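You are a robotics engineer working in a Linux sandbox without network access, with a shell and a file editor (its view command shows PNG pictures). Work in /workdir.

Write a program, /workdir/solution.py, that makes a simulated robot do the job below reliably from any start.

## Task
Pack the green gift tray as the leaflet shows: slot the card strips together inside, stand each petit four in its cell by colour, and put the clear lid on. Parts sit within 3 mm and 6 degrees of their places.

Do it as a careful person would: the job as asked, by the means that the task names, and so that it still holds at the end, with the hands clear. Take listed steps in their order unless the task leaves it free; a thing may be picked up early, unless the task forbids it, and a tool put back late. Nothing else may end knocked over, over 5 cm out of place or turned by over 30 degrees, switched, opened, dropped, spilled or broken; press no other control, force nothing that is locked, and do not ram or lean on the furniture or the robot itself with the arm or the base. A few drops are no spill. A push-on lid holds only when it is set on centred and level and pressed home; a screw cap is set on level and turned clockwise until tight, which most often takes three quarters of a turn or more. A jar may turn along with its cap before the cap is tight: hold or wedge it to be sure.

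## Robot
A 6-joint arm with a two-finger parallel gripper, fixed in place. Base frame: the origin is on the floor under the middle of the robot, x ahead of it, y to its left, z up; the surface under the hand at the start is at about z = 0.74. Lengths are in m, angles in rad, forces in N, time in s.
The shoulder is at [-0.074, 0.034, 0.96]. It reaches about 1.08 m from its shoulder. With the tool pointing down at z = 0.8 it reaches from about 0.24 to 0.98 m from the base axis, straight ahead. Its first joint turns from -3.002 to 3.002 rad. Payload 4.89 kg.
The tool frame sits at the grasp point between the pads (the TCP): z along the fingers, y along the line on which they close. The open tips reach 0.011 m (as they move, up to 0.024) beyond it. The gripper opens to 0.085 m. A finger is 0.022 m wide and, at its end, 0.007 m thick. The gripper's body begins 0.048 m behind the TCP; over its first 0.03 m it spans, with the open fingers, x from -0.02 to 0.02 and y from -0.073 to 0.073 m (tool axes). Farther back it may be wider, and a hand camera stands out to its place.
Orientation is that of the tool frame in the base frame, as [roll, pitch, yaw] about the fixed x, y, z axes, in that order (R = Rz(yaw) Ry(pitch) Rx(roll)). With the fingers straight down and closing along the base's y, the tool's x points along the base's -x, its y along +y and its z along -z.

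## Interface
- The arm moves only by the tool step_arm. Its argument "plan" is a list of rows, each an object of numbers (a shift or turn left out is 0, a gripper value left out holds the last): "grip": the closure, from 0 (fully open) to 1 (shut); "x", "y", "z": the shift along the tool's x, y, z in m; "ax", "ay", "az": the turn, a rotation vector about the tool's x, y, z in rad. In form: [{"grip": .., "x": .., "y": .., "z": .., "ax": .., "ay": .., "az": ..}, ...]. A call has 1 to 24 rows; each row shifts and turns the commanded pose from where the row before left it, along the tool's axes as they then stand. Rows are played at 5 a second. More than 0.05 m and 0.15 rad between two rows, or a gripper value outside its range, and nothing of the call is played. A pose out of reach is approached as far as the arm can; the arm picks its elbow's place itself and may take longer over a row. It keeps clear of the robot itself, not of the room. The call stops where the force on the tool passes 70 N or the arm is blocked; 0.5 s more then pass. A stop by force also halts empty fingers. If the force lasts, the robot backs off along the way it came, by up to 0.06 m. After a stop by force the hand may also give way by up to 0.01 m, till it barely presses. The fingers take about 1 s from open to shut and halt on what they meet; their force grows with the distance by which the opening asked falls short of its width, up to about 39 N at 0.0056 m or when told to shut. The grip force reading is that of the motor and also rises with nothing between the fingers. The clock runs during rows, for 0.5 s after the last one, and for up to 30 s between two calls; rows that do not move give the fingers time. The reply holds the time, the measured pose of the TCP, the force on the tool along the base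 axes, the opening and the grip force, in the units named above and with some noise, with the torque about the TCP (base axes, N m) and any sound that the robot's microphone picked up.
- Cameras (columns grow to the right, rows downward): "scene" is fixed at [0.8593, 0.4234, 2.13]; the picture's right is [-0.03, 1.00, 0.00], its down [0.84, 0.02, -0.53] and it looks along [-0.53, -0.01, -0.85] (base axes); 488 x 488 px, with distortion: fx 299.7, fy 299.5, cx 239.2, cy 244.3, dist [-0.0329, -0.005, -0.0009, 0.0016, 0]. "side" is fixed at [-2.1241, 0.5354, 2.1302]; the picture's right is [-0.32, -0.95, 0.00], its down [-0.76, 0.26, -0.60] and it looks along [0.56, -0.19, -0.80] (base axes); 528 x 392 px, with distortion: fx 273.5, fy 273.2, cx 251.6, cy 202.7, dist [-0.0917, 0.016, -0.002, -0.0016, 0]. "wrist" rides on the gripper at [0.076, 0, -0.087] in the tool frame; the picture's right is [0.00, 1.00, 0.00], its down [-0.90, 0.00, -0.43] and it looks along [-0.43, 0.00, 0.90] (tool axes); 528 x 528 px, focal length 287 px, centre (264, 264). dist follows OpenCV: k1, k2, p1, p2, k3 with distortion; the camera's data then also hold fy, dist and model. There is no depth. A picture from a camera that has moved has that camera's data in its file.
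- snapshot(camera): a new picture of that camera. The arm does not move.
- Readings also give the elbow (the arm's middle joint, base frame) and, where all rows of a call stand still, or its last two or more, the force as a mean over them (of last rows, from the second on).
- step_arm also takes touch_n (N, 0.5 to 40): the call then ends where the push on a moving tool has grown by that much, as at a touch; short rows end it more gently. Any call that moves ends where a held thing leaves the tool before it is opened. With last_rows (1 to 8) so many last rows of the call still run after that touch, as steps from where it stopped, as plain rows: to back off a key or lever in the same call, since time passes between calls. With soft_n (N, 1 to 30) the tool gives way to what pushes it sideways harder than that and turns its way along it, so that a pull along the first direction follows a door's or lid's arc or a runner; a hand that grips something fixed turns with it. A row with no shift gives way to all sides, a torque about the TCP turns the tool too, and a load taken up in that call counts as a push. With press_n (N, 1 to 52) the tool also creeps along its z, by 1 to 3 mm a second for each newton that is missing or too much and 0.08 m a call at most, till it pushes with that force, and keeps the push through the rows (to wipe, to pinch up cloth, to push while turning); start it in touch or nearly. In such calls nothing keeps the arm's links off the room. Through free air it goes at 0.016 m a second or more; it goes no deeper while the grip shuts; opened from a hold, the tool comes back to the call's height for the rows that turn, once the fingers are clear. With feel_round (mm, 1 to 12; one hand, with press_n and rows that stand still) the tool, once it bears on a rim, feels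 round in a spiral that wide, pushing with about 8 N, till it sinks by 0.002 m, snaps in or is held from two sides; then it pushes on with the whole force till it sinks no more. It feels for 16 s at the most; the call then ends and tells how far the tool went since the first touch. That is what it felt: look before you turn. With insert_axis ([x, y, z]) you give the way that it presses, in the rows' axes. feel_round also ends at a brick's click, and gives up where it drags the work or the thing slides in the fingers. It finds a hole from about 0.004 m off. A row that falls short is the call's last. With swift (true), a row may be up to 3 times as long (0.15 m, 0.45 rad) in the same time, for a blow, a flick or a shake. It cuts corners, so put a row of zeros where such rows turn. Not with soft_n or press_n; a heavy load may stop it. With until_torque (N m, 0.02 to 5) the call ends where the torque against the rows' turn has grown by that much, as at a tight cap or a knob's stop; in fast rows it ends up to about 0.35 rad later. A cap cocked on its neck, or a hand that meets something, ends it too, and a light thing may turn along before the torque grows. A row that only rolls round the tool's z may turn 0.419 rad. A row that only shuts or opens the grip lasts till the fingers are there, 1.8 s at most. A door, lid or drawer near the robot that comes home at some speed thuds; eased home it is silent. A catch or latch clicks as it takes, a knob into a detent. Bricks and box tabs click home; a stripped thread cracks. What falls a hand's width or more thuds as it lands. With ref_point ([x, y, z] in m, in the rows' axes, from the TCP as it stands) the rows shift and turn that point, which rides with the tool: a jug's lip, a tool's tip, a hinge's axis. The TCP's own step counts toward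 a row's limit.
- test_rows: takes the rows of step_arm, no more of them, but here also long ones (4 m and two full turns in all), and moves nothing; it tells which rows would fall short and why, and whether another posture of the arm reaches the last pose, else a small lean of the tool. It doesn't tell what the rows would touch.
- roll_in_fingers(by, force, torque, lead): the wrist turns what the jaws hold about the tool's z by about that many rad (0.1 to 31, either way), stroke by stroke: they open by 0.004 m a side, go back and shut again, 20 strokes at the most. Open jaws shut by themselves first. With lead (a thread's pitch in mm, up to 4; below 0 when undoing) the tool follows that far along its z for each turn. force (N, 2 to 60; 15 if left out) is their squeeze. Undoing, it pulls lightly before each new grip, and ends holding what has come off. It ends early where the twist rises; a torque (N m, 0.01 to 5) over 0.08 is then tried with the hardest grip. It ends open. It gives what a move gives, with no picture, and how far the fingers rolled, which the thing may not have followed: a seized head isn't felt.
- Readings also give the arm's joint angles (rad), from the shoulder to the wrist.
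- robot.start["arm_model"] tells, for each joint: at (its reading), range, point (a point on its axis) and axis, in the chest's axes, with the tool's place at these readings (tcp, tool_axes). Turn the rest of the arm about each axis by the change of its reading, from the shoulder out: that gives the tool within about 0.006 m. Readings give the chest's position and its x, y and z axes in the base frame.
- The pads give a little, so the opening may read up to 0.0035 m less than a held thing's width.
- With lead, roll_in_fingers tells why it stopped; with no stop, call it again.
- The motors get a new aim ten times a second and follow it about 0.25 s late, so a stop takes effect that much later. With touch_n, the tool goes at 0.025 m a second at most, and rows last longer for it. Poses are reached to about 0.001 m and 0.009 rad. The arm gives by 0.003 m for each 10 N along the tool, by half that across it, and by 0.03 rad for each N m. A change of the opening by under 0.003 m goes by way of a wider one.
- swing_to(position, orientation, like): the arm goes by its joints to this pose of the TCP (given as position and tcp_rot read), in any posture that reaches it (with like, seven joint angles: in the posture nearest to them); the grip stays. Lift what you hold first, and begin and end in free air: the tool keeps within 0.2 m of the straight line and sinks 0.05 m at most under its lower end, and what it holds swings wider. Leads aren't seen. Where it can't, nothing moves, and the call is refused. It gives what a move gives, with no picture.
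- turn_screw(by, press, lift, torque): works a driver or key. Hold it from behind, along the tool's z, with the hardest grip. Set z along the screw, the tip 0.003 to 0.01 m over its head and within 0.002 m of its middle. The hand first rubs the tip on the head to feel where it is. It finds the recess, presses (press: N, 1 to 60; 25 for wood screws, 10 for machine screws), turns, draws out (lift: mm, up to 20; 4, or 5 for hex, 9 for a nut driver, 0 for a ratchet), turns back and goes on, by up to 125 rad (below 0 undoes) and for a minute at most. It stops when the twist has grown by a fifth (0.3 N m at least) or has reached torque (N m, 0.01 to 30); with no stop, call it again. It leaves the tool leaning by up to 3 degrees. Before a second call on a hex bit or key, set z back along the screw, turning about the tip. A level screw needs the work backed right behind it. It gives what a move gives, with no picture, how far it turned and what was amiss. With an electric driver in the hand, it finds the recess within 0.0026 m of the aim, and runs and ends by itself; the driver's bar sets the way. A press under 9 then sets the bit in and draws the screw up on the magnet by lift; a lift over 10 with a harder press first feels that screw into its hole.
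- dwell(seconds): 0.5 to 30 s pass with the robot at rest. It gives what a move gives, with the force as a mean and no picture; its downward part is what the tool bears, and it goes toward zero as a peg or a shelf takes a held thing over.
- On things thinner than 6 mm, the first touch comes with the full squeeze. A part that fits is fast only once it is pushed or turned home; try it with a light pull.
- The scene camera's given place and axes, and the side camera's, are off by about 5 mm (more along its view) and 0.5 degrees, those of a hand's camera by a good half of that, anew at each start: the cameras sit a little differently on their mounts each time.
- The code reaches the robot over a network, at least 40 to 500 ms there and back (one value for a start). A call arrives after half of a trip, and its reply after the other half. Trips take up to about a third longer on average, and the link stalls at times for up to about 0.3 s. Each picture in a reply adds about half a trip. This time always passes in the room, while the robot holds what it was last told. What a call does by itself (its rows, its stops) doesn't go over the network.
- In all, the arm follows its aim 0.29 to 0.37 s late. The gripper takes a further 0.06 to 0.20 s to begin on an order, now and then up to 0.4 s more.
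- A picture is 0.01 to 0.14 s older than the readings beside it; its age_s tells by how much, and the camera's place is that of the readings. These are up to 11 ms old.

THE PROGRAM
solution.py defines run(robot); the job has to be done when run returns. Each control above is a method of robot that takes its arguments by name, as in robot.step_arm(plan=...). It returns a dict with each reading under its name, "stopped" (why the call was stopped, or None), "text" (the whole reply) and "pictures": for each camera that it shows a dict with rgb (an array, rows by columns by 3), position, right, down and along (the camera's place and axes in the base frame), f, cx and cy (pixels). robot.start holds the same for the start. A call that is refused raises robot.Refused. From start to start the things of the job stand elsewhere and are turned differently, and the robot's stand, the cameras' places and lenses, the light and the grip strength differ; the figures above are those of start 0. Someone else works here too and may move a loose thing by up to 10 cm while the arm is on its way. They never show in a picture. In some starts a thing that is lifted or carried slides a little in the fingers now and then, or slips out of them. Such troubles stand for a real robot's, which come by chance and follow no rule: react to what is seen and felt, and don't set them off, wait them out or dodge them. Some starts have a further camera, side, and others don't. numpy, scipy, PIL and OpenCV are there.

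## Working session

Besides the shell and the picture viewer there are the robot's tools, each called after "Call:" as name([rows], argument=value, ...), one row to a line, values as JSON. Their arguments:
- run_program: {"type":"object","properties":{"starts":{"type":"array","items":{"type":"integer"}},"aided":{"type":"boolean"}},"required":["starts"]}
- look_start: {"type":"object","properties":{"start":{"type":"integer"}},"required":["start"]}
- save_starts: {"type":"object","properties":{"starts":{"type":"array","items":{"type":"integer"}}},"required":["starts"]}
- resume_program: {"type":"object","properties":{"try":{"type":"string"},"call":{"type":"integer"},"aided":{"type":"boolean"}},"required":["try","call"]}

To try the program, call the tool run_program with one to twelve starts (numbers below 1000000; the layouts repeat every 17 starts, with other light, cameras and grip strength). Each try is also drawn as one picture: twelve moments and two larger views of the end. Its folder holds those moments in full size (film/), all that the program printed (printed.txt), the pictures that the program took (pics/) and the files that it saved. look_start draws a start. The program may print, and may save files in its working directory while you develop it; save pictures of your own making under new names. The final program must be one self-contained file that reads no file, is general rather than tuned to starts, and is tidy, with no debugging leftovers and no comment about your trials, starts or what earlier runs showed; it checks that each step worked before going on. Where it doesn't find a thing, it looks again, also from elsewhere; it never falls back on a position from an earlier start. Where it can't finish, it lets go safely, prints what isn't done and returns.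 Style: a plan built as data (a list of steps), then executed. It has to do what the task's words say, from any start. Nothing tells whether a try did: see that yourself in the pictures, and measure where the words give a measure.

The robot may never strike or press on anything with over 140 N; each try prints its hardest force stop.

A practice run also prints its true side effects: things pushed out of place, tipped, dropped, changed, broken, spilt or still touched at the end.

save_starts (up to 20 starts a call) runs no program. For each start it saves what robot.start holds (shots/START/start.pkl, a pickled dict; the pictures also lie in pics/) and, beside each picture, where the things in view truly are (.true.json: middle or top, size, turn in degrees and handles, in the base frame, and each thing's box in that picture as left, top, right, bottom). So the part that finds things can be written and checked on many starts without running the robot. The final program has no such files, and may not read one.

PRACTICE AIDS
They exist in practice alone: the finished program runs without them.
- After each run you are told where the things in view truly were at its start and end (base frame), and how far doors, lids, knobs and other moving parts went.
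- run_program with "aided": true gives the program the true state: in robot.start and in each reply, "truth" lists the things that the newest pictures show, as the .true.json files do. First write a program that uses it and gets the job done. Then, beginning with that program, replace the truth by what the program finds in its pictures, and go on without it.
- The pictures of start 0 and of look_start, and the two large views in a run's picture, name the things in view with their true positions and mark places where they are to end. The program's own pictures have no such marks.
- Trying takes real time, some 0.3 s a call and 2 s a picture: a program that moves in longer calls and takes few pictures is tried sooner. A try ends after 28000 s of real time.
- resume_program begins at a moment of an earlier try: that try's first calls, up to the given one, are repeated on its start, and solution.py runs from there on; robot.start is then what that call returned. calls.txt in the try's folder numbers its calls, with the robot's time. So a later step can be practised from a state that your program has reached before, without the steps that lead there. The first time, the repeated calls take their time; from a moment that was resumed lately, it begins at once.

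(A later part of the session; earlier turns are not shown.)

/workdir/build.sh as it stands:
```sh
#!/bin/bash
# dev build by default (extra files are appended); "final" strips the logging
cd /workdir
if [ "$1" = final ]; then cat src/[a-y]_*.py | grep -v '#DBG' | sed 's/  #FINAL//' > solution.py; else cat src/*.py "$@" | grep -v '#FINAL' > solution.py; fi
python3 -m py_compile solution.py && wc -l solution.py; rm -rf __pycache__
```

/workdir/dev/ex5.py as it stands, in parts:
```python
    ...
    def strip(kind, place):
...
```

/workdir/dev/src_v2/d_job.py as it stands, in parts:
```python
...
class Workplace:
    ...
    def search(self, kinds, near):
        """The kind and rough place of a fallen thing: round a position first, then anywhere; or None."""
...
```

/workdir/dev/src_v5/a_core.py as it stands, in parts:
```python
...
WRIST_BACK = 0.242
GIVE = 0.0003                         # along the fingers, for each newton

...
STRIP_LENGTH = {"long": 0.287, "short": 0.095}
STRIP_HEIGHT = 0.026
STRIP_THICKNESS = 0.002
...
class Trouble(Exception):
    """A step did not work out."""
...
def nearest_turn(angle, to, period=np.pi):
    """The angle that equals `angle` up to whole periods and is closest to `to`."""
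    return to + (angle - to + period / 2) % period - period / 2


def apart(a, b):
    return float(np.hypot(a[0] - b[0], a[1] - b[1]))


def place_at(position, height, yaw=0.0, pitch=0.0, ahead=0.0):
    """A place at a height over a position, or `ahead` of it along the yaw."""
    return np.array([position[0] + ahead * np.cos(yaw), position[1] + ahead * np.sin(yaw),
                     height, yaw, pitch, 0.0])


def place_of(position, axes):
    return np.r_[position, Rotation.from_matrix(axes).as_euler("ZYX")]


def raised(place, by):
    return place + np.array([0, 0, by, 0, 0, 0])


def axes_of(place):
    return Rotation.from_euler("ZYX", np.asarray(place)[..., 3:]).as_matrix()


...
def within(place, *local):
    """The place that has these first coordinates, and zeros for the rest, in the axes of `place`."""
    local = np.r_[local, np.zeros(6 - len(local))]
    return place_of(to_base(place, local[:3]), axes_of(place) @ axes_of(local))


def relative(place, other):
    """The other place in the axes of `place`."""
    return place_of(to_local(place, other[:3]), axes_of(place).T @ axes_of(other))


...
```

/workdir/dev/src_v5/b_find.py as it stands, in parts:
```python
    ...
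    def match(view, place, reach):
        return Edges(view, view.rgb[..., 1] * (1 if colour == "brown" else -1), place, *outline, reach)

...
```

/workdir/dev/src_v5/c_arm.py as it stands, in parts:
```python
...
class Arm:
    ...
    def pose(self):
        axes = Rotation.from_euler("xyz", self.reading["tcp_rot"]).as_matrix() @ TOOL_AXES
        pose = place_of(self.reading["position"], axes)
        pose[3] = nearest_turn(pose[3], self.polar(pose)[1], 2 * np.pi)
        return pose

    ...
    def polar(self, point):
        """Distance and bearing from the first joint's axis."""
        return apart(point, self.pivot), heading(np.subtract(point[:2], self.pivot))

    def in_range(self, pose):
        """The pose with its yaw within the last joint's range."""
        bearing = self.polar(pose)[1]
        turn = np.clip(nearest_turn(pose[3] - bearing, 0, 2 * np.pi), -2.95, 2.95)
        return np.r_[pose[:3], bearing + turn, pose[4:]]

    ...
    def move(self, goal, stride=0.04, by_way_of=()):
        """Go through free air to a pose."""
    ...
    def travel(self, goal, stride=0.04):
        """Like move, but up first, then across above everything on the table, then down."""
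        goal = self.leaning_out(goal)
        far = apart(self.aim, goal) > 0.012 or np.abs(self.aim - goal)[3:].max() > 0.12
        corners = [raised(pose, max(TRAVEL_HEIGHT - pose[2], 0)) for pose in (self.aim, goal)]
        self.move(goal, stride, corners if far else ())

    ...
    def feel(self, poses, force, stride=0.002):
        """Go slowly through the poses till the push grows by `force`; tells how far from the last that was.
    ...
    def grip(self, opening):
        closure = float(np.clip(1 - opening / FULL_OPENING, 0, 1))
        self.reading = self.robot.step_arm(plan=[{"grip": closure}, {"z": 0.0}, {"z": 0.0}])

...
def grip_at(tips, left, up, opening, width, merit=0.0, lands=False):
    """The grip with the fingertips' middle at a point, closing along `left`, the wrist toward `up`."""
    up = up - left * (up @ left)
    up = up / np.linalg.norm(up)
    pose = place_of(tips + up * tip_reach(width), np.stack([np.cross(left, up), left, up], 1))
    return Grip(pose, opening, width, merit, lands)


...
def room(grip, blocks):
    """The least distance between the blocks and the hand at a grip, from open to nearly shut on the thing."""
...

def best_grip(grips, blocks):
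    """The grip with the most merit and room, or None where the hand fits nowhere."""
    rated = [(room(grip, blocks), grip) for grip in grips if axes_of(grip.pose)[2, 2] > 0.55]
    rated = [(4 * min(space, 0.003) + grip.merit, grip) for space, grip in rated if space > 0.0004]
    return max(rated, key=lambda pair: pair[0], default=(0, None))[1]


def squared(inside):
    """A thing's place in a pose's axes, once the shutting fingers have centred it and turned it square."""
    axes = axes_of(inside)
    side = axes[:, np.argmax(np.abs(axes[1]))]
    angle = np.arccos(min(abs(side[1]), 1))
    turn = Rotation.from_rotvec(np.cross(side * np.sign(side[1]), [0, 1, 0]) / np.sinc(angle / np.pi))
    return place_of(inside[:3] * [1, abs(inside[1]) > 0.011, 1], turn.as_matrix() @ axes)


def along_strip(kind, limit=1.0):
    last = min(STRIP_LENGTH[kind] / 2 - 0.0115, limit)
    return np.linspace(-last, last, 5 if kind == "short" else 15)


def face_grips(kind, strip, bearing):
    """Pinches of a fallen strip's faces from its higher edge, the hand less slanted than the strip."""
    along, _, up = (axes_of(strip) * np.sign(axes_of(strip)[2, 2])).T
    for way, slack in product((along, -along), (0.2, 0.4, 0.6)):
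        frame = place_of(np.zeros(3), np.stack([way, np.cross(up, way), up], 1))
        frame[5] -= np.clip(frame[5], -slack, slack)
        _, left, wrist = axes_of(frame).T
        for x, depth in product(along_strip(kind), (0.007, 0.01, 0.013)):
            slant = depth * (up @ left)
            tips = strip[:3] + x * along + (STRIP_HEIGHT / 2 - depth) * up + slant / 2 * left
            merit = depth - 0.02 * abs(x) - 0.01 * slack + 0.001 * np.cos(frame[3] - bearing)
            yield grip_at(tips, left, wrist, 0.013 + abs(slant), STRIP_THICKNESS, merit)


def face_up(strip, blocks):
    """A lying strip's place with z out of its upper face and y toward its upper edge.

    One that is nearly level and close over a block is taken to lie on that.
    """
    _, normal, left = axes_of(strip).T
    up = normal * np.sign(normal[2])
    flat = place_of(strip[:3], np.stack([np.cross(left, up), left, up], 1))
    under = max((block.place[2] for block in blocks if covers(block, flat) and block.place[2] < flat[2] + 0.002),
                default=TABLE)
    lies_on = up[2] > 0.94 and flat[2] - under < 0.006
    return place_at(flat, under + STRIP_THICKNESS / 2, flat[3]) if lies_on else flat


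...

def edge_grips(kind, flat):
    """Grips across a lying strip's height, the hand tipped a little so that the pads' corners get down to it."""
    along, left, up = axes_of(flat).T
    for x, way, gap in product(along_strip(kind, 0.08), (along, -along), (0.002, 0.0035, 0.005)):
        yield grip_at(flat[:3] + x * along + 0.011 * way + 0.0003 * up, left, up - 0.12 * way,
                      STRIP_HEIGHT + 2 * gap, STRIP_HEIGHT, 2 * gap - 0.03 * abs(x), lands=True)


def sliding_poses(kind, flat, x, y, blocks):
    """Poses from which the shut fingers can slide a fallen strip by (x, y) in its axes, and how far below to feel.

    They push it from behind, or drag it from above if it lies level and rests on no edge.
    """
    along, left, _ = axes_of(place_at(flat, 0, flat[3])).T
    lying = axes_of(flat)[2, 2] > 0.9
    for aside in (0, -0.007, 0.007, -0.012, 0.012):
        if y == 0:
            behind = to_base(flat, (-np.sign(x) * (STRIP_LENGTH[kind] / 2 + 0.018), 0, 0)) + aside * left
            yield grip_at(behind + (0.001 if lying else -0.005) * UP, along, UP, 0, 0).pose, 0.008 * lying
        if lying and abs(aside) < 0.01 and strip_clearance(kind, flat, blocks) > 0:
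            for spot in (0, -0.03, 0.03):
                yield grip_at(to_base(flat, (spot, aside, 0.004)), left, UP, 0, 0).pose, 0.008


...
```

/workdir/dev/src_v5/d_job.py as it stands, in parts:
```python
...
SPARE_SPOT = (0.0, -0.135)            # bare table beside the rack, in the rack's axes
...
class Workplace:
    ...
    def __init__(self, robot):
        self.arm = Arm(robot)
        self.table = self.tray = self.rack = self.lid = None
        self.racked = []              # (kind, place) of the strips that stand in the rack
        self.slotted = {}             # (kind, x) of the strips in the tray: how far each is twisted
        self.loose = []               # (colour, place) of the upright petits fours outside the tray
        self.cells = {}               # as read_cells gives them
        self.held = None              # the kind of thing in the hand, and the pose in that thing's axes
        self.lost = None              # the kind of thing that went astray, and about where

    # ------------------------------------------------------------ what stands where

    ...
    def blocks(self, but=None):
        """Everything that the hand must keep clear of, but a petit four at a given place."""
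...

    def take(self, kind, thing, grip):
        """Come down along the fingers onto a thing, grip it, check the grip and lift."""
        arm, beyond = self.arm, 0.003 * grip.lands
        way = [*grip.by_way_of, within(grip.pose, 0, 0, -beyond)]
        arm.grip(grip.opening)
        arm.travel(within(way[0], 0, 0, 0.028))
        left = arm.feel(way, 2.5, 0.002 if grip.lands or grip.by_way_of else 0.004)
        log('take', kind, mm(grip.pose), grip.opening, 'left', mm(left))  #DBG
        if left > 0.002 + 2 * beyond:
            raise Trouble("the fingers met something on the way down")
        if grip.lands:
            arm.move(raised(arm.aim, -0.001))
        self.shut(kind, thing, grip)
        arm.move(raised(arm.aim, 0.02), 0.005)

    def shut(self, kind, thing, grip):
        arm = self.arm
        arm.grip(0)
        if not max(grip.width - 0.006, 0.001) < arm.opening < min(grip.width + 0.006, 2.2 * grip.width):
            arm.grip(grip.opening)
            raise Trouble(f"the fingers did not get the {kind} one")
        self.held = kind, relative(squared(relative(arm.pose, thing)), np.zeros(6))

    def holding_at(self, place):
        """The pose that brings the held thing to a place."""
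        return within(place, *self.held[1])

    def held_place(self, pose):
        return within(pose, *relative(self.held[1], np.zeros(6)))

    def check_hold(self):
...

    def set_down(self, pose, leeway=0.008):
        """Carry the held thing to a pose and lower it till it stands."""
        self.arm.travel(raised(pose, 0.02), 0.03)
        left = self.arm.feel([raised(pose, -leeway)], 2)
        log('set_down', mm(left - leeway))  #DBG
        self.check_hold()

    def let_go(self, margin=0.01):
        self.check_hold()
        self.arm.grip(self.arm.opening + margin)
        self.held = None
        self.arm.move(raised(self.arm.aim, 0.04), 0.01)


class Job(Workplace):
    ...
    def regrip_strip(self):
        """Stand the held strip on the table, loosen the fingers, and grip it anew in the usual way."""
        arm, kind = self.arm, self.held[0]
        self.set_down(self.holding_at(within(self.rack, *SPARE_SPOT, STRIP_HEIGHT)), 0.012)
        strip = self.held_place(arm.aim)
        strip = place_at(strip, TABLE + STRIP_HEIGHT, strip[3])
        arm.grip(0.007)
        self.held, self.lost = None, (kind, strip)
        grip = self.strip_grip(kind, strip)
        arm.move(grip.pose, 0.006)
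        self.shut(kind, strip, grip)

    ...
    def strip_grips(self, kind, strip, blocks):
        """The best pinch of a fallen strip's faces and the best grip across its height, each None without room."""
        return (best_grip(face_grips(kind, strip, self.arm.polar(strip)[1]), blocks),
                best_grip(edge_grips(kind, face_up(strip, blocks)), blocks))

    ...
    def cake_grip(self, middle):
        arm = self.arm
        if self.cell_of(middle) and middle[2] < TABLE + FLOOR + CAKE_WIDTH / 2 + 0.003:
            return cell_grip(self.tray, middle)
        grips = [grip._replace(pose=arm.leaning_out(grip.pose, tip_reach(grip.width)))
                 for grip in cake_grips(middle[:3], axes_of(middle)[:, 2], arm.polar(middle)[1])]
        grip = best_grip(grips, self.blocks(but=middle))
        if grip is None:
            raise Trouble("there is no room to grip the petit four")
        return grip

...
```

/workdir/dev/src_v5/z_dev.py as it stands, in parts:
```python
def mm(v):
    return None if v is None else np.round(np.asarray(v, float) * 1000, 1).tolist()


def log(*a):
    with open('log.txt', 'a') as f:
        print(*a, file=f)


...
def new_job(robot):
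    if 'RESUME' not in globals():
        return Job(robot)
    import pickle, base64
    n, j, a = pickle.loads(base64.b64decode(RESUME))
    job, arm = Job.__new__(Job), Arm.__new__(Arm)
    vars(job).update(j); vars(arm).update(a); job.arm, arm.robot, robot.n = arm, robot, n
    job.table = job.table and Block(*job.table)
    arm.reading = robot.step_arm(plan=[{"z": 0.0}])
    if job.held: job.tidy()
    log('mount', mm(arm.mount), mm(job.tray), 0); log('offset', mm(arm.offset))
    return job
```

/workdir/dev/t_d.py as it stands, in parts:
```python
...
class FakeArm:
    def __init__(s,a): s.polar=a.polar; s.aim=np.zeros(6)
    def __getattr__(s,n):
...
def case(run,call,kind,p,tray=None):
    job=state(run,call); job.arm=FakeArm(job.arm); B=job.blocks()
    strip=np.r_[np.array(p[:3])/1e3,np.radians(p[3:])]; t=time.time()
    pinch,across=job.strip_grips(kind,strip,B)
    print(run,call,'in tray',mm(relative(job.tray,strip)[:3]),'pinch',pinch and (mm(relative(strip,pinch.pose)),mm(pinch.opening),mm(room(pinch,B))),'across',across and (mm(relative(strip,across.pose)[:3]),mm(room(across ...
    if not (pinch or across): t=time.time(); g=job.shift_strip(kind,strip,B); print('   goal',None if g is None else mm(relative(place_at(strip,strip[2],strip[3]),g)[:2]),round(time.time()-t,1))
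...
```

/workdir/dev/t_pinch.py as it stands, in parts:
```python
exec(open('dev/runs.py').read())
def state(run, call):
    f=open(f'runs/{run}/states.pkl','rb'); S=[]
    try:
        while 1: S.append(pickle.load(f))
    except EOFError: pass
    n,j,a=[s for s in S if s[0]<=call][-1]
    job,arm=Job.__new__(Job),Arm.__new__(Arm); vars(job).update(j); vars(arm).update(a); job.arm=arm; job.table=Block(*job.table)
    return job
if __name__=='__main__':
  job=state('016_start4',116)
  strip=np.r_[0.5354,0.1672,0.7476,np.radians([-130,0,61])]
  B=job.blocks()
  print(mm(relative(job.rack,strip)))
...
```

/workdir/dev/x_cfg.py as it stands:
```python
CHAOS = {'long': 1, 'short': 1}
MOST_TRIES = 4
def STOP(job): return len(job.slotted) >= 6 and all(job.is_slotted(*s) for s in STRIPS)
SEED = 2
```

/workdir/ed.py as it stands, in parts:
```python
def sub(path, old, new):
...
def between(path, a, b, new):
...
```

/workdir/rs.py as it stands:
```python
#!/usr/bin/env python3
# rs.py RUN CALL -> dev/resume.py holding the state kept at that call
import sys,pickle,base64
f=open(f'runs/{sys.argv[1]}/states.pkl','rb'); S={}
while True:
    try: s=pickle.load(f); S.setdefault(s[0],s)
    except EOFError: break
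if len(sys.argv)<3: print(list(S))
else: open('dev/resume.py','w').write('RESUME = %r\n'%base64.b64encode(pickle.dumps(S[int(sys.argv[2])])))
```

View /workdir/v/a.png

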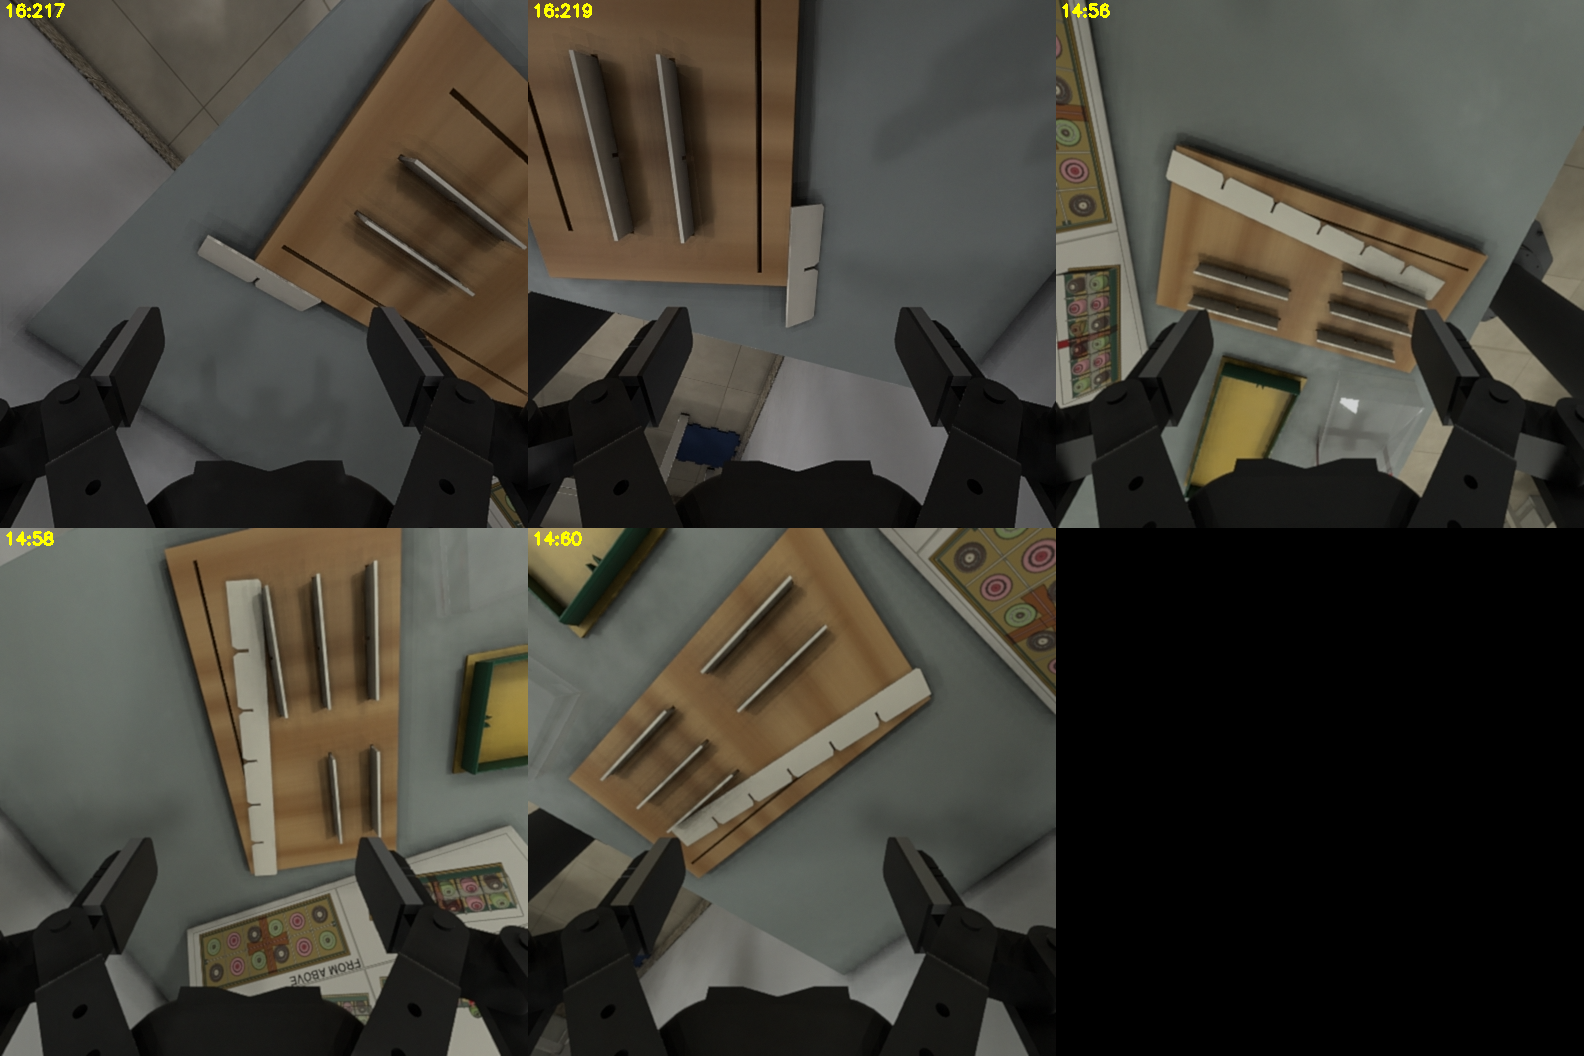

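```bash
cd /workdir && cat > dev/t_edge.py <<'EOF'
import glob,re,numpy as np,collections
C=collections.Counter()
for f in sorted(glob.glob('runs/03[3-9]_*/log.txt')+glob.glob('runs/04*_*/log.txt')):
    L=[l for l in open(f).read().split('\n') if not l.startswith(('slots','fit_'))]
    for i,l in enumerate(L):
        m=re.match(r'take (long|short) (\[.*\]) ([\d.]+) left ([\d.]+)',l)
        if not m or m[3]=='0.014': continue
        edge=float(m[3])>0.028
        nxt=L[i+1:i+14]; out='ok'
        for k,n in enumerate(nxt):
            if n.startswith('CHAOS'): out='chaos';break
            if n.startswith('TROUBLE'): out=f'FAIL@{k} '+n[8:40]; break
            if 'pic' in n or n.startswith('set_down') and edge: break
        fit=next(x for x in L[i::-1] if x.startswith('fit 3'))
        p=np.array(eval(re.search(r'\[.*?\]',fit)[0])); g=np.array(eval(m[2]))
        x=(g[:2]-p[:2])@[np.cos(g[3]/1e3),np.sin(g[3]/1e3)]
        ws=[float(re.search(r' w ([-\d.]+)',n)[1]) for n in nxt[:4] if ' w ' in n]
        C[edge,m[1],out[:4]]+=1
        if out[:4]=='FAIL' or not edge: print(f[5:16],'edge' if edge else 'face',m[1],'x%.0f z%.0f roll%.2f'%(x,p[2],g[5]/1e3),ws[:3],out)
print(C)
EOF
python3 dev/t_edge.py | tail -70
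```

```text
035_start12 edge short x44 z740 roll-0.00 [0.0364, 0.0, 0.0359] FAIL@3 the fingers did not get the shor
035_start12 edge short x44 z740 roll0.00 [0.0354, 0.0, 0.0359] FAIL@3 the fingers did not get the shor
035_start12 edge short x44 z741 roll0.00 [0.0363, 0.0, 0.0359] FAIL@3 the fingers did not get the shor
035_start13 edge long x4 z769 roll-0.08 [0.0359, 0.0001, 0.0362] FAIL@3 the fingers did not get the long
035_start13 edge long x-124 z743 roll0.00 [0.0365, 0.0256, 0.0] FAIL@3 stopped in row 4: the held thing
035_start7/ edge short x8 z755 roll-0.00 [0.036, 0.0001, 0.0363] FAIL@3 the fingers did not get the shor
035_start7/ edge short x8 z755 roll0.00 [0.0355, 0.0, 0.0359] FAIL@3 the fingers did not get the shor
036_start11 face long x-113 z749 roll-0.42 [0.0046, 0.0167] FAIL@2 the fingers did not get the long
036_start11 face long x-132 z749 roll-0.47 [0.0038, 0.0017, 0.0017] ok
036_start11 face short x0 z752 roll0.00 [0.0019, 0.0019, 0.0019] ok
036_start11 face short x15 z770 roll0.00 [0.0021, 0.0021, 0.0021] ok
036_start11 face short x18 z757 roll0.00 [0.0019, 0.0019, 0.0019] ok
036_start11 face short x-36 z748 roll-0.46 [0.0046, 0.0167] FAIL@2 the fingers did not get the shor
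036_start11 face short x-36 z747 roll-0.44 [0.0042, 0.0019, 0.0019] FAIL@9 stopped in row 15: the held thin
036_start11 face short x-36 z748 roll-0.43 [0.0041, 0.0022, 0.0022] ok
036_start11 face short x0 z767 roll-0.00 [0.0018, 0.0018, 0.0018] ok
036_start12 edge long x9 z759 roll-0.09 [0.0369, 0.0, 0.036] FAIL@3 the fingers did not get the long
036_start12 face long x-132 z748 roll-0.39 [0.0041, 0.002, 0.002] ok
036_start12 face long x0 z751 roll-0.00 [0.0019, 0.0019, 0.0019] ok
036_start12 face short x-37 z749 roll-0.34 [0.0038, 0.0019, 0.0019] ok
036_start12 face short x-18 z756 roll0.00 [0.0019, 0.0019, 0.0019] ok
036_start12 edge short x-44 z758 roll0.00 [0.03, 0.026, 0.026] FAIL@5 stopped in row 12: the held thin
036_start12 face short x-36 z747 roll-0.49 [0.0043, 0.002, 0.002] ok
036_start12 face short x-18 z757 roll-0.00 [0.0019, 0.0019, 0.0019] ok
036_start13 face long x-132 z748 roll-0.41 [0.0034, 0.002, 0.002] ok
036_start13 face short x-36 z748 roll-0.43 [0.0035, 0.0018, 0.0018] FAIL@9 the fingers did not get the shor
036_start13 edge short x8 z741 roll0.00 [0.0368, 0.0251, 0.0002] FAIL@3 stopped in row 5: the held thing
036_start13 face short x-37 z749 roll-0.37 [0.0041, 0.0022, 0.0022] FAIL@9 stopped in row 7: the held thing
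036_start14 edge long x8 z758 roll0.00 [0.0364, 0.0, 0.0362] FAIL@3 the fingers did not get the long
036_start14 edge long x8 z757 roll0.00 [0.0354, 0.0256, 0.0] FAIL@3 stopped in row 4: the held thing
036_start14 edge long x8 z758 roll0.00 [0.0364, 0.0004, 0.0362] FAIL@3 the fingers did not get the long
036_start16 edge long x11 z766 roll-0.07 [0.0364, 0.0125, 0.0361] FAIL@3 the fingers did not get the long
036_start16 edge long x-0 z765 roll-0.06 [0.0372, 0.0106, 0.0361] FAIL@3 the fingers did not get the long
036_start16 face long x-132 z751 roll-0.37 [0.0025, 0.0018, 0.0018] ok
036_start16 face short x-36 z748 roll-0.47 [0.0001, 0.0169] FAIL@2 the fingers did not get the shor
036_start16 face short x-36 z750 roll-0.34 [0.0049, 0.0188] FAIL@2 the fingers did not get the shor
036_start16 face short x-36 z750 roll-0.27 [0.0048, 0.0201, 0.0298] FAIL@2 the fingers did not get the shor
Counter({(True, 'short', 'ok'): 19, (True, 'long', 'ok'): 14, (False, 'short', 'ok'): 9, (True, 'long', 'FAIL'): 8, (True, 'short', 'FAIL'): 7, (False, 'short', 'FAIL'): 7, (False, 'long', 'ok'): 5, (False, 'long', 'FAIL'): 1})
```

```bash
cd /workdir && ./rs.py 036_start14; grep -n "def tip_reach" -A8 src/a_core.py; python3 - <<'EOF'
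import pickle
f=open('runs/036_start14/truth.pkl','rb')
while True:
    try: n,t=pickle.load(f)
    except EOFError: break
    if n in (60,93,126):
        for x in t:
            if 'long' in str(x.get('name','')): print(n,x)
EOF
```

```text
[0, 23, 34, 35, 66, 67, 99, 100]
143:def tip_reach(opening):
144-    """How far the fingertips stand beyond the TCP."""
145-    return 0.024 - 0.013 * (opening / FULL_OPENING) ** 2.7
146-
147-
148-# ---------------------------------------------------------------- pictures
149-
150-@lru_cache(maxsize=None)
151-def clear_of_hand(opening_mm, size, focal):
60 {'name': 'long card strip', 'centre': [0.708, 0.301, 0.755], 'size': [0.287, 0.002, 0.026], 'yaw': 29.0, 'tilt': 90, 'foot_top_z': [0.754, 0.756]}
93 {'name': 'long card strip', 'centre': [0.71, 0.301, 0.755], 'size': [0.287, 0.002, 0.026], 'yaw': 30.0, 'tilt': 90, 'foot_top_z': [0.754, 0.756]}
126 {'name': 'long card strip', 'centre': [0.705, 0.308, 0.755], 'size': [0.287, 0.002, 0.026], 'yaw': 32.0, 'tilt': 90, 'foot_top_z': [0.754, 0.756]}
```

```bash
cd /workdir && ./rs.py 036_start14 35 && cat > dev/x_edge.py <<'EOF'
def STOP(job): return True
def true_strip(job, kind, near):
    job.arm.travel(place_at(near, 0.90, job.arm.polar(near)[1], ahead=-0.03))
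    T = job.arm.robot.snapshot(camera='wrist')['truth']
    c = [t for t in T if kind in t['name'] and 'strip' in t['name'] and t.get('tilt', 0) > 60]
    if not c: return None
    t = min(c, key=lambda t: apart(t['centre'], near))
    return place_at(t['centre'], t['centre'][2], nearest_turn(np.radians(t['yaw']), job.arm.polar(near)[1]))
VARIANTS = [(0.12, 0.0, 0.0, -0.001), (0.12, 0.024, 0.0, -0.001), (0.12, 0.024, 0.0235, -0.001), (0.12, 0.0, 0.0235, -0.001),
            (0.0, 0.024, 0.0, -0.001), (0.0, 0.024, 0.0235, -0.001), (0.05, 0.024, 0.0235, 0.0), (0.3, 0.024, 0.0235, -0.001)]
def PRELUDE(job):
    arm = job.arm; rng = np.random.default_rng(0); near = np.array([0.708, 0.301]); kind = 'long'; res = {v: [] for v in VARIANTS}
    for rep in range(4):
        for v in VARIANTS:
            tilt, x, ask, down = v
            arm.grip(0.036)
            s = true_strip(job, kind, near)
            if s is None: print('gone'); break
            near = s
            if rep == 0 and v == VARIANTS[0]: home = s
            e = within(s, 0, rng.uniform(-.001, .001), 0, rng.uniform(-.02, .02))
            along, left, up = axes_of(e).T
            g = grip_at(e[:3] + x * along + 0.011 * np.sign(tilt) * along + 0.0013 * up, left, up - tilt * along, 0.036, 0.026)
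            try:
                arm.travel(within(g.pose, 0, 0, 0.02))
                arm.feel([within(g.pose, 0, 0, -0.004)], 2.5, 0.002)
                arm.move(raised(arm.aim, down))
                arm.grip(ask); w0, f0 = arm.opening, arm.reading['grasp_force']
                p = arm.aim
                if w0 < 0.0242: raise Trouble('shut')
                arm.move(raised(p, 0.02), 0.005)
                back = within(home, *relative(e, p))
                arm.move(raised(back, 0.02)); arm.feel([raised(back, -0.003)], 2)
                res[v].append('ok %.1f %.0f' % (w0 * 1e3, f0))
            except Trouble as t:
                res[v].append('FAIL ' + str(t)[:17])
            arm.grip(0.036); arm.move(raised(arm.aim, 0.03), 0.01)
    for v in VARIANTS: print(v, res[v])
EOF
./build.sh dev/resume.py dev/x_edge.py
```

```text
1874 solution.py
```

Call:
resume_program(try="036_start14", call=35, aided=true)

```text
start 14: the program ran to its end; ended at 806 s after 387 calls; force stops 0; side effects: none; picture: runs/037_start14/film.png
truly, at the start (base frame, m): green gift tray middle [0.505, 0.588, 0.752], turned -55.0 degrees; long card strip middle [0.704, 0.28, 0.759], turned 36.0 degrees; short card strip middle [0.574, 0.34, 0.759], turned 36.0 degrees; short card strip middle [0.598, 0.308, 0.759], turned 36.0 degrees; short card strip middle [0.621, 0.275, 0.759], turned 36.0 degrees; short card strip middle [0.688, 0.422, 0.759], turned 36.0 degrees; short card strip middle [0.711, 0.39, 0.759], turned 36.0 degrees; brown chocolate petit four middle [0.099, 0.808, 0.757], turned -91.0 degrees; pink raspberry petit four middle [0.194, 0.675, 0.761], turned -45.0 degrees; green pistachio petit four middle [0.207, 0.56, 0.757],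 turned 2.0 degrees; brown chocolate petit four middle [0.19, 0.783, 0.761], turned -13.0 degrees; pink raspberry petit four middle [0.237, 0.718, 0.761], turned -45.0 degrees; green pistachio petit four middle [0.279, 0.675, 0.761], turned -45.0 degrees; green pistachio petit four middle [0.322, 0.718, 0.761], turned -45.0 degrees; pink raspberry petit four middle [0.279, 0.76, 0.761], turned -45.0 degrees; brown chocolate petit four middle [0.179, 0.932, 0.757], turned -123.0 degrees
truly, at the end (base frame, m): green gift tray middle [0.505, 0.588, 0.752], turned -55.0 degrees; long card strip middle [0.706, 0.3, 0.755], turned 28.0 degrees; short card strip middle [0.568, 0.344, 0.759], turned 39.0 degrees; short card strip middle [0.593, 0.313, 0.759], turned 39.0 degrees; short card strip middle [0.617, 0.283, 0.759], turned 39.0 degrees; short card strip middle [0.677, 0.432, 0.759], turned 39.0 degrees; short card strip middle [0.702, 0.401, 0.759], turned 39.0 degrees; brown chocolate petit four middle [0.099, 0.808, 0.757], turned -91.0 degrees; pink raspberry petit four middle [0.194, 0.675, 0.761], turned -45.0 degrees; green pistachio petit four middle [0.207, 0.56, 0.757], turned 2.0 degrees; brown chocolate petit four middle [0.19, 0.783, 0.761], turned -13.0 degrees; pink raspberry petit four middle [0.237, 0.718, 0.761], turned -45.0 degrees; green pistachio petit four middle [0.279, 0.675, 0.761], turned -45.0 degrees; green pistachio petit four middle [0.322, 0.718, 0.761], turned -45.0 degrees; pink raspberry petit four middle [0.279, 0.76, 0.761], turned -45.0 degrees; brown chocolate petit four middle [0.179, 0.932, 0.757], turned -123.0 degrees
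(0.12, 0.0, 0.0, -0.001) ['ok 25.5 32', 'ok 26.1 32', 'ok 25.6 32', 'ok 25.3 32']
(0.12, 0.024, 0.0, -0.001) ['ok 25.9 32', 'ok 26.1 32', 'ok 26.0 31', 'ok 25.9 31']
(0.12, 0.024, 0.0235, -0.001) ['ok 26.0 6', 'ok 26.1 7', 'ok 25.8 5', 'ok 26.0 6']
(0.12, 0.0, 0.0235, -0.001) ['ok 26.1 7', 'ok 25.9 7', 'ok 25.9 6', 'ok 25.3 4']
(0.0, 0.024, 0.0, -0.001) ['ok 25.9 32', 'ok 25.9 32', 'ok 25.9 33', 'ok 25.9 31']
(0.0, 0.024, 0.0235, -0.001) ['ok 26.0 6', 'ok 25.7 6', 'ok 26.3 7', 'ok 26.0 8']
(0.05, 0.024, 0.0235, 0.0) ['ok 26.0 6', 'ok 26.0 7', 'ok 25.9 7', 'ok 25.9 7']
(0.3, 0.024, 0.0235, -0.001) ['ok 26.0 6', 'ok 26.3 7', 'ok 25.7 4', 'ok 26.1 6']
tries {}
```

```bash
cd /workdir && head -32 runs/037_start14/log.txt | cut -c1-150
```

```text
  #36 t71.0 n1  [631.2, 372.6, 850.8] [-3.136, 0.003, -3.009] F [-0.2, -1.3, 0.3] T [-0.02, -0.02, 0.03] w 0.0 25.7 mean force: [0.06, 0.04, 0.03]
mount [2.7, 0.6, -0.2, -1.2, 4.5, 1.5] [505.5, 587.8, 740.0, -958.9, 0.0, 0.0] 0
offset [0.4, 0.3, -0.1]
  #37 t73.0 n3  [631.2, 372.6, 850.8] [-3.136, 0.003, -3.009] F [-0.5, -0.1, -0.3] T [0.01, 0.01, -0.01] w 0.036 0.1 mean force: [-0.14, -0.09, 0.11]
  #38 t74.7 n5  [682.6, 287.4, 902.0] [3.134, 0.0, -2.709] F [-1.0, 0.8, 0.5] T [0.01, -0.01, -0.03] w 0.036 0.1 mean force: [-0.1, -0.97, -0.03]
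  #39 pic
  #40 t77.2 n7  [715.1, 305.3, 801.5] [3.135, 0.121, -2.647] F [0.6, -0.1, -0.4] T [-0.02, 0.01, 0.02] w 0.036 0.0 mean force: [0.16, -0.01, -0.38]
  #41 t80.6 n13 {'touch_n': 2.5} [715.8, 307.1, 778.3] [3.135, 0.121, -2.647] F [0.6, 1.0, 0.2] T [0.0, 0.01, -0.01] w 0.036 0.1 
  feel [0.3, 1.7, 2.7, -2.3, -1.6, 6.6]
  #42 t82.0 n3  [715.9, 307.2, 778.2] [3.136, 0.12, -2.648] F [1.4, 0.7, 2.5] T [-0.04, 0.01, 0.0] w 0.036 0.2 mean force: [0.02, 0.23, 2.19]
  #43 t83.7 n3  [716.5, 306.5, 779.0] [3.14, 0.12, -2.646] F [1.0, -2.4, 4.6] T [-0.1, -0.03, 0.02] w 0.0255 31.8 mean force: [0.56, -1.44, 3.91]
  #44 t85.9 n7  [715.7, 307.8, 798.0] [3.136, 0.12, -2.648] F [0.5, 0.5, 0.7] T [0.03, -0.02, 0.0] w 0.0255 31.9 mean force: [-0.03, 0.01, -0.2]
  #45 t87.2 n3  [717.0, 307.1, 798.0] [3.136, 0.122, -2.639] F [0.5, 0.5, -0.1] T [0.03, 0.01, 0.03] w 0.0255 32.3 mean force: [-0.32, -0.04, -0.09]
  #46 t90.3 n12 {'touch_n': 2} [715.7, 308.0, 778.9] [3.136, 0.121, -2.639] F [0.0, 0.1, 0.8] T [0.0, 0.03, 0.0] w 0.0255 31.7 stopped in row 12: the 
  #47 t92.1 n3  [715.7, 308.0, 778.9] [3.134, 0.12, -2.639] F [-0.1, 1.0, 0.5] T [-0.02, 0.01, 0.01] w 0.0365 0.1 mean force: [0.09, 0.14, -0.03]
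  #48 t94.1 n6  [716.7, 308.4, 808.8] [3.134, 0.12, -2.639] F [-0.7, 0.3, -0.8] T [-0.02, 0.0, 0.02] w 0.0365 0.0 mean force: [-0.06, 0.24, 0.16]
  #49 t95.5 n3  [716.8, 308.4, 808.8] [3.134, 0.12, -2.639] F [-0.3, -0.7, 0.5] T [-0.01, -0.06, -0.02] w 0.0365 0.1 mean force: [-0.18, 0.13, -0.03]
  #50 t97.6 n7  [681.5, 292.1, 899.3] [3.138, -0.002, -2.709] F [0.7, -0.2, -0.3] T [-0.01, -0.02, -0.03] w 0.0365 0.1 mean force: [-0.74, -0.41, -0.0
  #51 pic
  #52 t100.0 n7  [736.1, 318.6, 798.1] [3.135, 0.122, -2.641] F [0.4, 0.0, 0.1] T [0.01, -0.02, 0.0] w 0.0365 0.0 mean force: [0.26, -0.11, -0.56]
  #53 t103.4 n13 {'touch_n': 2.5} [736.7, 319.6, 778.1] [3.135, 0.122, -2.641] F [0.4, 0.0, 0.4] T [0.0, -0.01, 0.03] w 0.0365 0.0 stopped in row 13: 
  #54 t104.7 n3  [737.5, 319.3, 777.8] [3.136, 0.122, -2.641] F [0.5, 0.1, 2.5] T [-0.05, -0.03, -0.01] w 0.0365 0.1 mean force: [-0.08, 0.32, 1.94]
  #55 t106.5 n3  [738.0, 318.5, 778.9] [3.14, 0.122, -2.639] F [0.6, -1.4, 4.7] T [-0.09, -0.01, -0.01] w 0.0259 31.8 mean force: [0.76, -1.5, 3.94]
  #56 t108.7 n7  [737.9, 319.7, 796.0] [3.137, 0.122, -2.641] F [0.7, 0.0, -0.4] T [-0.03, -0.01, 0.01] w 0.0259 31.9 mean force: [-0.02, 0.1, -0.39]
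  #57 t110.0 n3  [738.0, 317.1, 797.1] [3.137, 0.122, -2.641] F [0.0, -0.7, -0.9] T [0.0, 0.02, -0.03] w 0.0259 31.6 mean force: [-0.06, 0.1, -0.16]
  #58 t113.1 n12 {'touch_n': 2} [737.6, 317.8, 779.1] [3.137, 0.122, -2.641] F [0.0, 1.0, -0.3] T [0.03, -0.04, 0.0] w 0.0259 32.1 stopped in row 12: 
  #59 t114.7 n3  [737.0, 318.9, 779.1] [3.137, 0.122, -2.641] F [0.3, 0.1, 0.8] T [0.0, 0.0, -0.04] w 0.0366 0.0 mean force: [-0.07, 0.33, -0.12]
  #60 t116.7 n6  [736.1, 319.4, 808.9] [3.137, 0.122, -2.641] F [0.1, -0.1, 0.0] T [0.02, 0.0, -0.02] w 0.0366 0.0 mean force: [0.06, -0.02, -0.01]
  #61 t118.0 n3  [736.1, 319.4, 808.9] [3.137, 0.122, -2.641] F [0.8, 0.5, -0.2] T [-0.01, 0.03, -0.01] w 0.0366 0.1 mean force: [0.19, -0.24, 0.14]
  #62 t120.2 n7  [680.5, 288.4, 901.0] [3.14, 0.0, -2.704] F [-0.2, -0.3, -0.1] T [0.01, 0.03, -0.02] w 0.0366 0.0 mean force: [-0.88, -0.48, 0.22]
  #63 pic
  #64 t122.6 n7  [734.2, 318.1, 801.2] [3.137, 0.117, -2.623] F [0.8, -0.8, -1.1] T [-0.02, 0.0, 0.03] w 0.0366 0.1 mean force: [-0.07, -0.08, -0.31]
```

```bash
cd /workdir && cat > /tmp/e1.py <<'EOF'
from ed import *
between('c','def best_grip','def squared','''def best_grip(grips, blocks, missed=()):
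    """The grip with the most merit and room, rather not one that has missed; None where the hand fits nowhere."""
    def worth(space, grip):
        return 4 * min(space, 0.003) + grip.merit - 0.015 * sum(apart(grip.pose, pose) < 0.008 for pose in missed)

    rated = [(room(grip, blocks), grip) for grip in grips if axes_of(grip.pose)[2, 2] > 0.55]
    return max((pair for pair in rated if pair[0] > 0.0004), key=lambda pair: worth(*pair), default=(0, None))[1]


''')
between('c','def along_strip','def face_up','''def face_grips(kind, strip, bearing):
    """Pinches of a fallen strip's faces from its higher edge, the hand less slanted than the strip."""
    along, _, up = (axes_of(strip) * np.sign(axes_of(strip)[2, 2])).T
    last = STRIP_LENGTH[kind] / 2 - 0.0115
    for way, slack in product((along, -along), (0.2, 0.4, 0.6)):
        frame = place_of(np.zeros(3), np.stack([way, np.cross(up, way), up], 1))
        frame[5] -= np.clip(frame[5], -slack, slack)
        _, left, wrist = axes_of(frame).T
        for x, depth in product(np.linspace(-last, last, 5 if kind == "short" else 15), (0.007, 0.01, 0.013)):
            slant = depth * (up @ left)
            tips = strip[:3] + x * along + (STRIP_HEIGHT / 2 - depth) * up + slant / 2 * left
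            merit = depth - 0.02 * abs(x) - 0.01 * slack + 0.001 * np.cos(frame[3] - bearing)
            yield grip_at(tips, left, wrist, 0.013 + abs(slant), STRIP_THICKNESS, merit)


''')
between('c','def edge_grips','def sliding_poses','''def edge_grips(kind, flat, bearing):
    """Grips across a lying strip's height, off its slots, the hand tipped so that the pads' corners get down to it."""
    along, left, up = axes_of(flat).T
    left = left * np.sign(np.cos(flat[3] - bearing))
    spots = [x for x in np.arange(-6.5, 7) * 0.012 if abs(x) < STRIP_LENGTH[kind] / 2]
    for x, way, gap in product(spots, (along, -along), (0.002, 0.0035, 0.005)):
        yield grip_at(flat[:3] + x * along + 0.011 * way + 0.0003 * up, left, up - 0.12 * way,
                      STRIP_HEIGHT + 2 * gap, STRIP_HEIGHT, 2 * gap - 0.03 * abs(x), lands=True)


''')
sub('d','''        return (best_grip(face_grips(kind, strip, self.arm.polar(strip)[1]), blocks),
                best_grip(edge_grips(kind, face_up(strip, blocks)), blocks))''','''        arm, bearing = self.arm, self.arm.polar(strip)[1]
        pinches = [grip for grip in face_grips(kind, strip, bearing) if arm.can_turn_to(grip.pose)]
        return (best_grip(pinches, blocks, self.missed),
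                best_grip(edge_grips(kind, face_up(strip, blocks), bearing), blocks, self.missed))''')
sub('c','''    def in_range(self, pose):''','''    def can_turn_to(self, pose):
        return abs(nearest_turn(pose[3] - self.polar(pose)[1], 0, 2 * np.pi)) < MOST_TURN

    def in_range(self, pose):''')
sub('c','0, 2 * np.pi), -2.95, 2.95)','0, 2 * np.pi), -MOST_TURN, MOST_TURN)')
sub('a','''GIVE = 0.0003 ''','''MOST_TURN = 2.95                      # of the last joint
GIVE = 0.0003 ''')
sub('d','''        self.lost = None              # the kind of thing that went astray, and about where
''','''        self.lost = None              # the kind of thing that went astray, and about where
        self.missed = []              # the poses of the grips tried since the last good one
''')
between('d','    def take(self','    def holding_at','''    def take(self, kind, thing, grip):
        """Come down along the fingers onto a thing, grip it, lift it and check the grip."""
        arm, beyond = self.arm, 0.003 * grip.lands
        way = [*grip.by_way_of, within(grip.pose, 0, 0, -beyond)]
        self.missed.append(grip.pose)
        arm.grip(grip.opening)
        arm.travel(within(way[0], 0, 0, 0.028))
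        left = arm.feel(way, 2.5, 0.002 if grip.lands or grip.by_way_of else 0.004)
        log('take', kind, mm(grip.pose), grip.opening, 'left', mm(left))  #DBG
        if left > 0.002 + 2 * beyond:
            raise Trouble("the fingers met something on the way down")
        if grip.lands:
            arm.move(raised(arm.aim, -0.001))
        self.shut(kind, thing, grip)
        arm.move(raised(arm.aim, 0.02), 0.005)
        if arm.opening > 1.8 * grip.width:
            arm.move(raised(arm.aim, -0.02), 0.005)
            self.let_go()
            raise Trouble("the fingers have caught something else as well")
        self.missed = []

    def shut(self, kind, thing, grip):
        arm = self.arm
        arm.grip(0)
        if arm.opening < 0.001 or abs(arm.opening - grip.width) > 0.006:
            arm.grip(grip.opening)
            raise Trouble(f"the fingers did not get the {kind} one")
        self.held = kind, relative(squared(relative(arm.pose, thing)), np.zeros(6))

''')
sub('d','''    def set_down(self, pose, leeway=0.008):''','''    def set_down(self, pose, leeway=0.008, force=2):''')
sub('d','''[raised(pose, -leeway)], 2)''','''[raised(pose, -leeway)], force)''')
sub('d','''*SPARE_SPOT, STRIP_HEIGHT)), 0.012)''','''*SPARE_SPOT, STRIP_HEIGHT)), 0.012, force=6)''')
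sub('d','''        arm.move(grip.pose, 0.006)
''','''        arm.move(grip.pose, 0.006, [place_at(arm.aim, grip.pose[2], arm.aim[3])])
''')
sub('d','''best_grip(grips, self.blocks(but=middle))''','''best_grip(grips, self.blocks(but=middle), self.missed)''')
sub('z','''    job.table = job.table and''','''    job.missed = []
    job.table = job.table and''')
EOF
python3 /tmp/e1.py; ./build.sh; grep -n "def state" -A12 dev/t_pinch.py; sed -i 's/job=state(run,call); job.arm=FakeArm(job.arm)/job=state(run,call); job.missed=[]; job.arm=FakeArm(job.arm)/; s/s.polar=a.polar;/s.polar=a.polar; s.can_turn_to=a.can_turn_to;/' dev/t_d.py; python3 dev/t_d.py | grep -v '^   [tf]'
```

```text
1849 solution.py
2:def state(run, call):
3-    f=open(f'runs/{run}/states.pkl','rb'); S=[]
4-    try:
5-        while 1: S.append(pickle.load(f))
6-    except EOFError: pass
7-    n,j,a=[s for s in S if s[0]<=call][-1]
8-    job,arm=Job.__new__(Job),Arm.__new__(Arm); vars(job).update(j); vars(arm).update(a); job.arm=arm; job.table=Block(*job.table)
9-    return job
10-if __name__=='__main__':
11-  job=state('016_start4',116)
12-  strip=np.r_[0.5354,0.1672,0.7476,np.radians([-130,0,61])]
13-  B=job.blocks()
14-  print(mm(relative(job.rack,strip)))
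035_start12 150 in tray [158.5, -112.9, 0.3] pinch None across ([34.6, -23.1, -0.8], 1.3) 0.3
035_start12 150 in tray [162.0, -89.8, 2.7] pinch None across ([-10.9, 21.4, -0.0], 1.4) 0.3
035_start14 128 in tray [151.2, -43.2, 12.6] pinch ([-36.0, -4.1, 29.7, 0.0, 0.0, 200.0], 14.4, 0.4) across None 0.2
035_start16 440 in tray [152.7, -14.2, 13.3] pinch None across None 0.2
   goal [-20.0, 0.0] 0.2
035_start11 222 in tray [415.4, -193.8, 7.5] pinch ([-36.0, -11.9, 26.9, 0.0, 0.0, 600.0], 17.0, 2.7) across None 0.5
035_start13 168 in tray [399.5, -75.9, 8.5] pinch ([-132.0, -11.2, 24.4, 0.0, 0.0, 600.0], 18.6, 2.5) across None 1.1
035_start13 60 in tray [213.6, 37.2, 29.4] pinch ([75.4, -10.5, -21.9, 0.0, 0.0, 2541.6], 20.3, 3.0) across ([-26.2, -23.6, 0.0], 3.7) 0.5
035_start13 60 in tray [407.1, -78.9, 3.3] pinch None across None 0.6
   goal [0.0, 22.0] 2.6
034_start8 312 in tray [159.2, 6.1, 4.4] pinch None across None 0.3
   goal [20.0, 0.0] 0.6
```

```bash
cd /workdir && sed -i 's/^MOST_TRIES = 4/MOST_TRIES = 5/' dev/x_cfg.py && ./build.sh dev/x_cfg.py dev/x_chaos.py
```

```text
1886 solution.py
```

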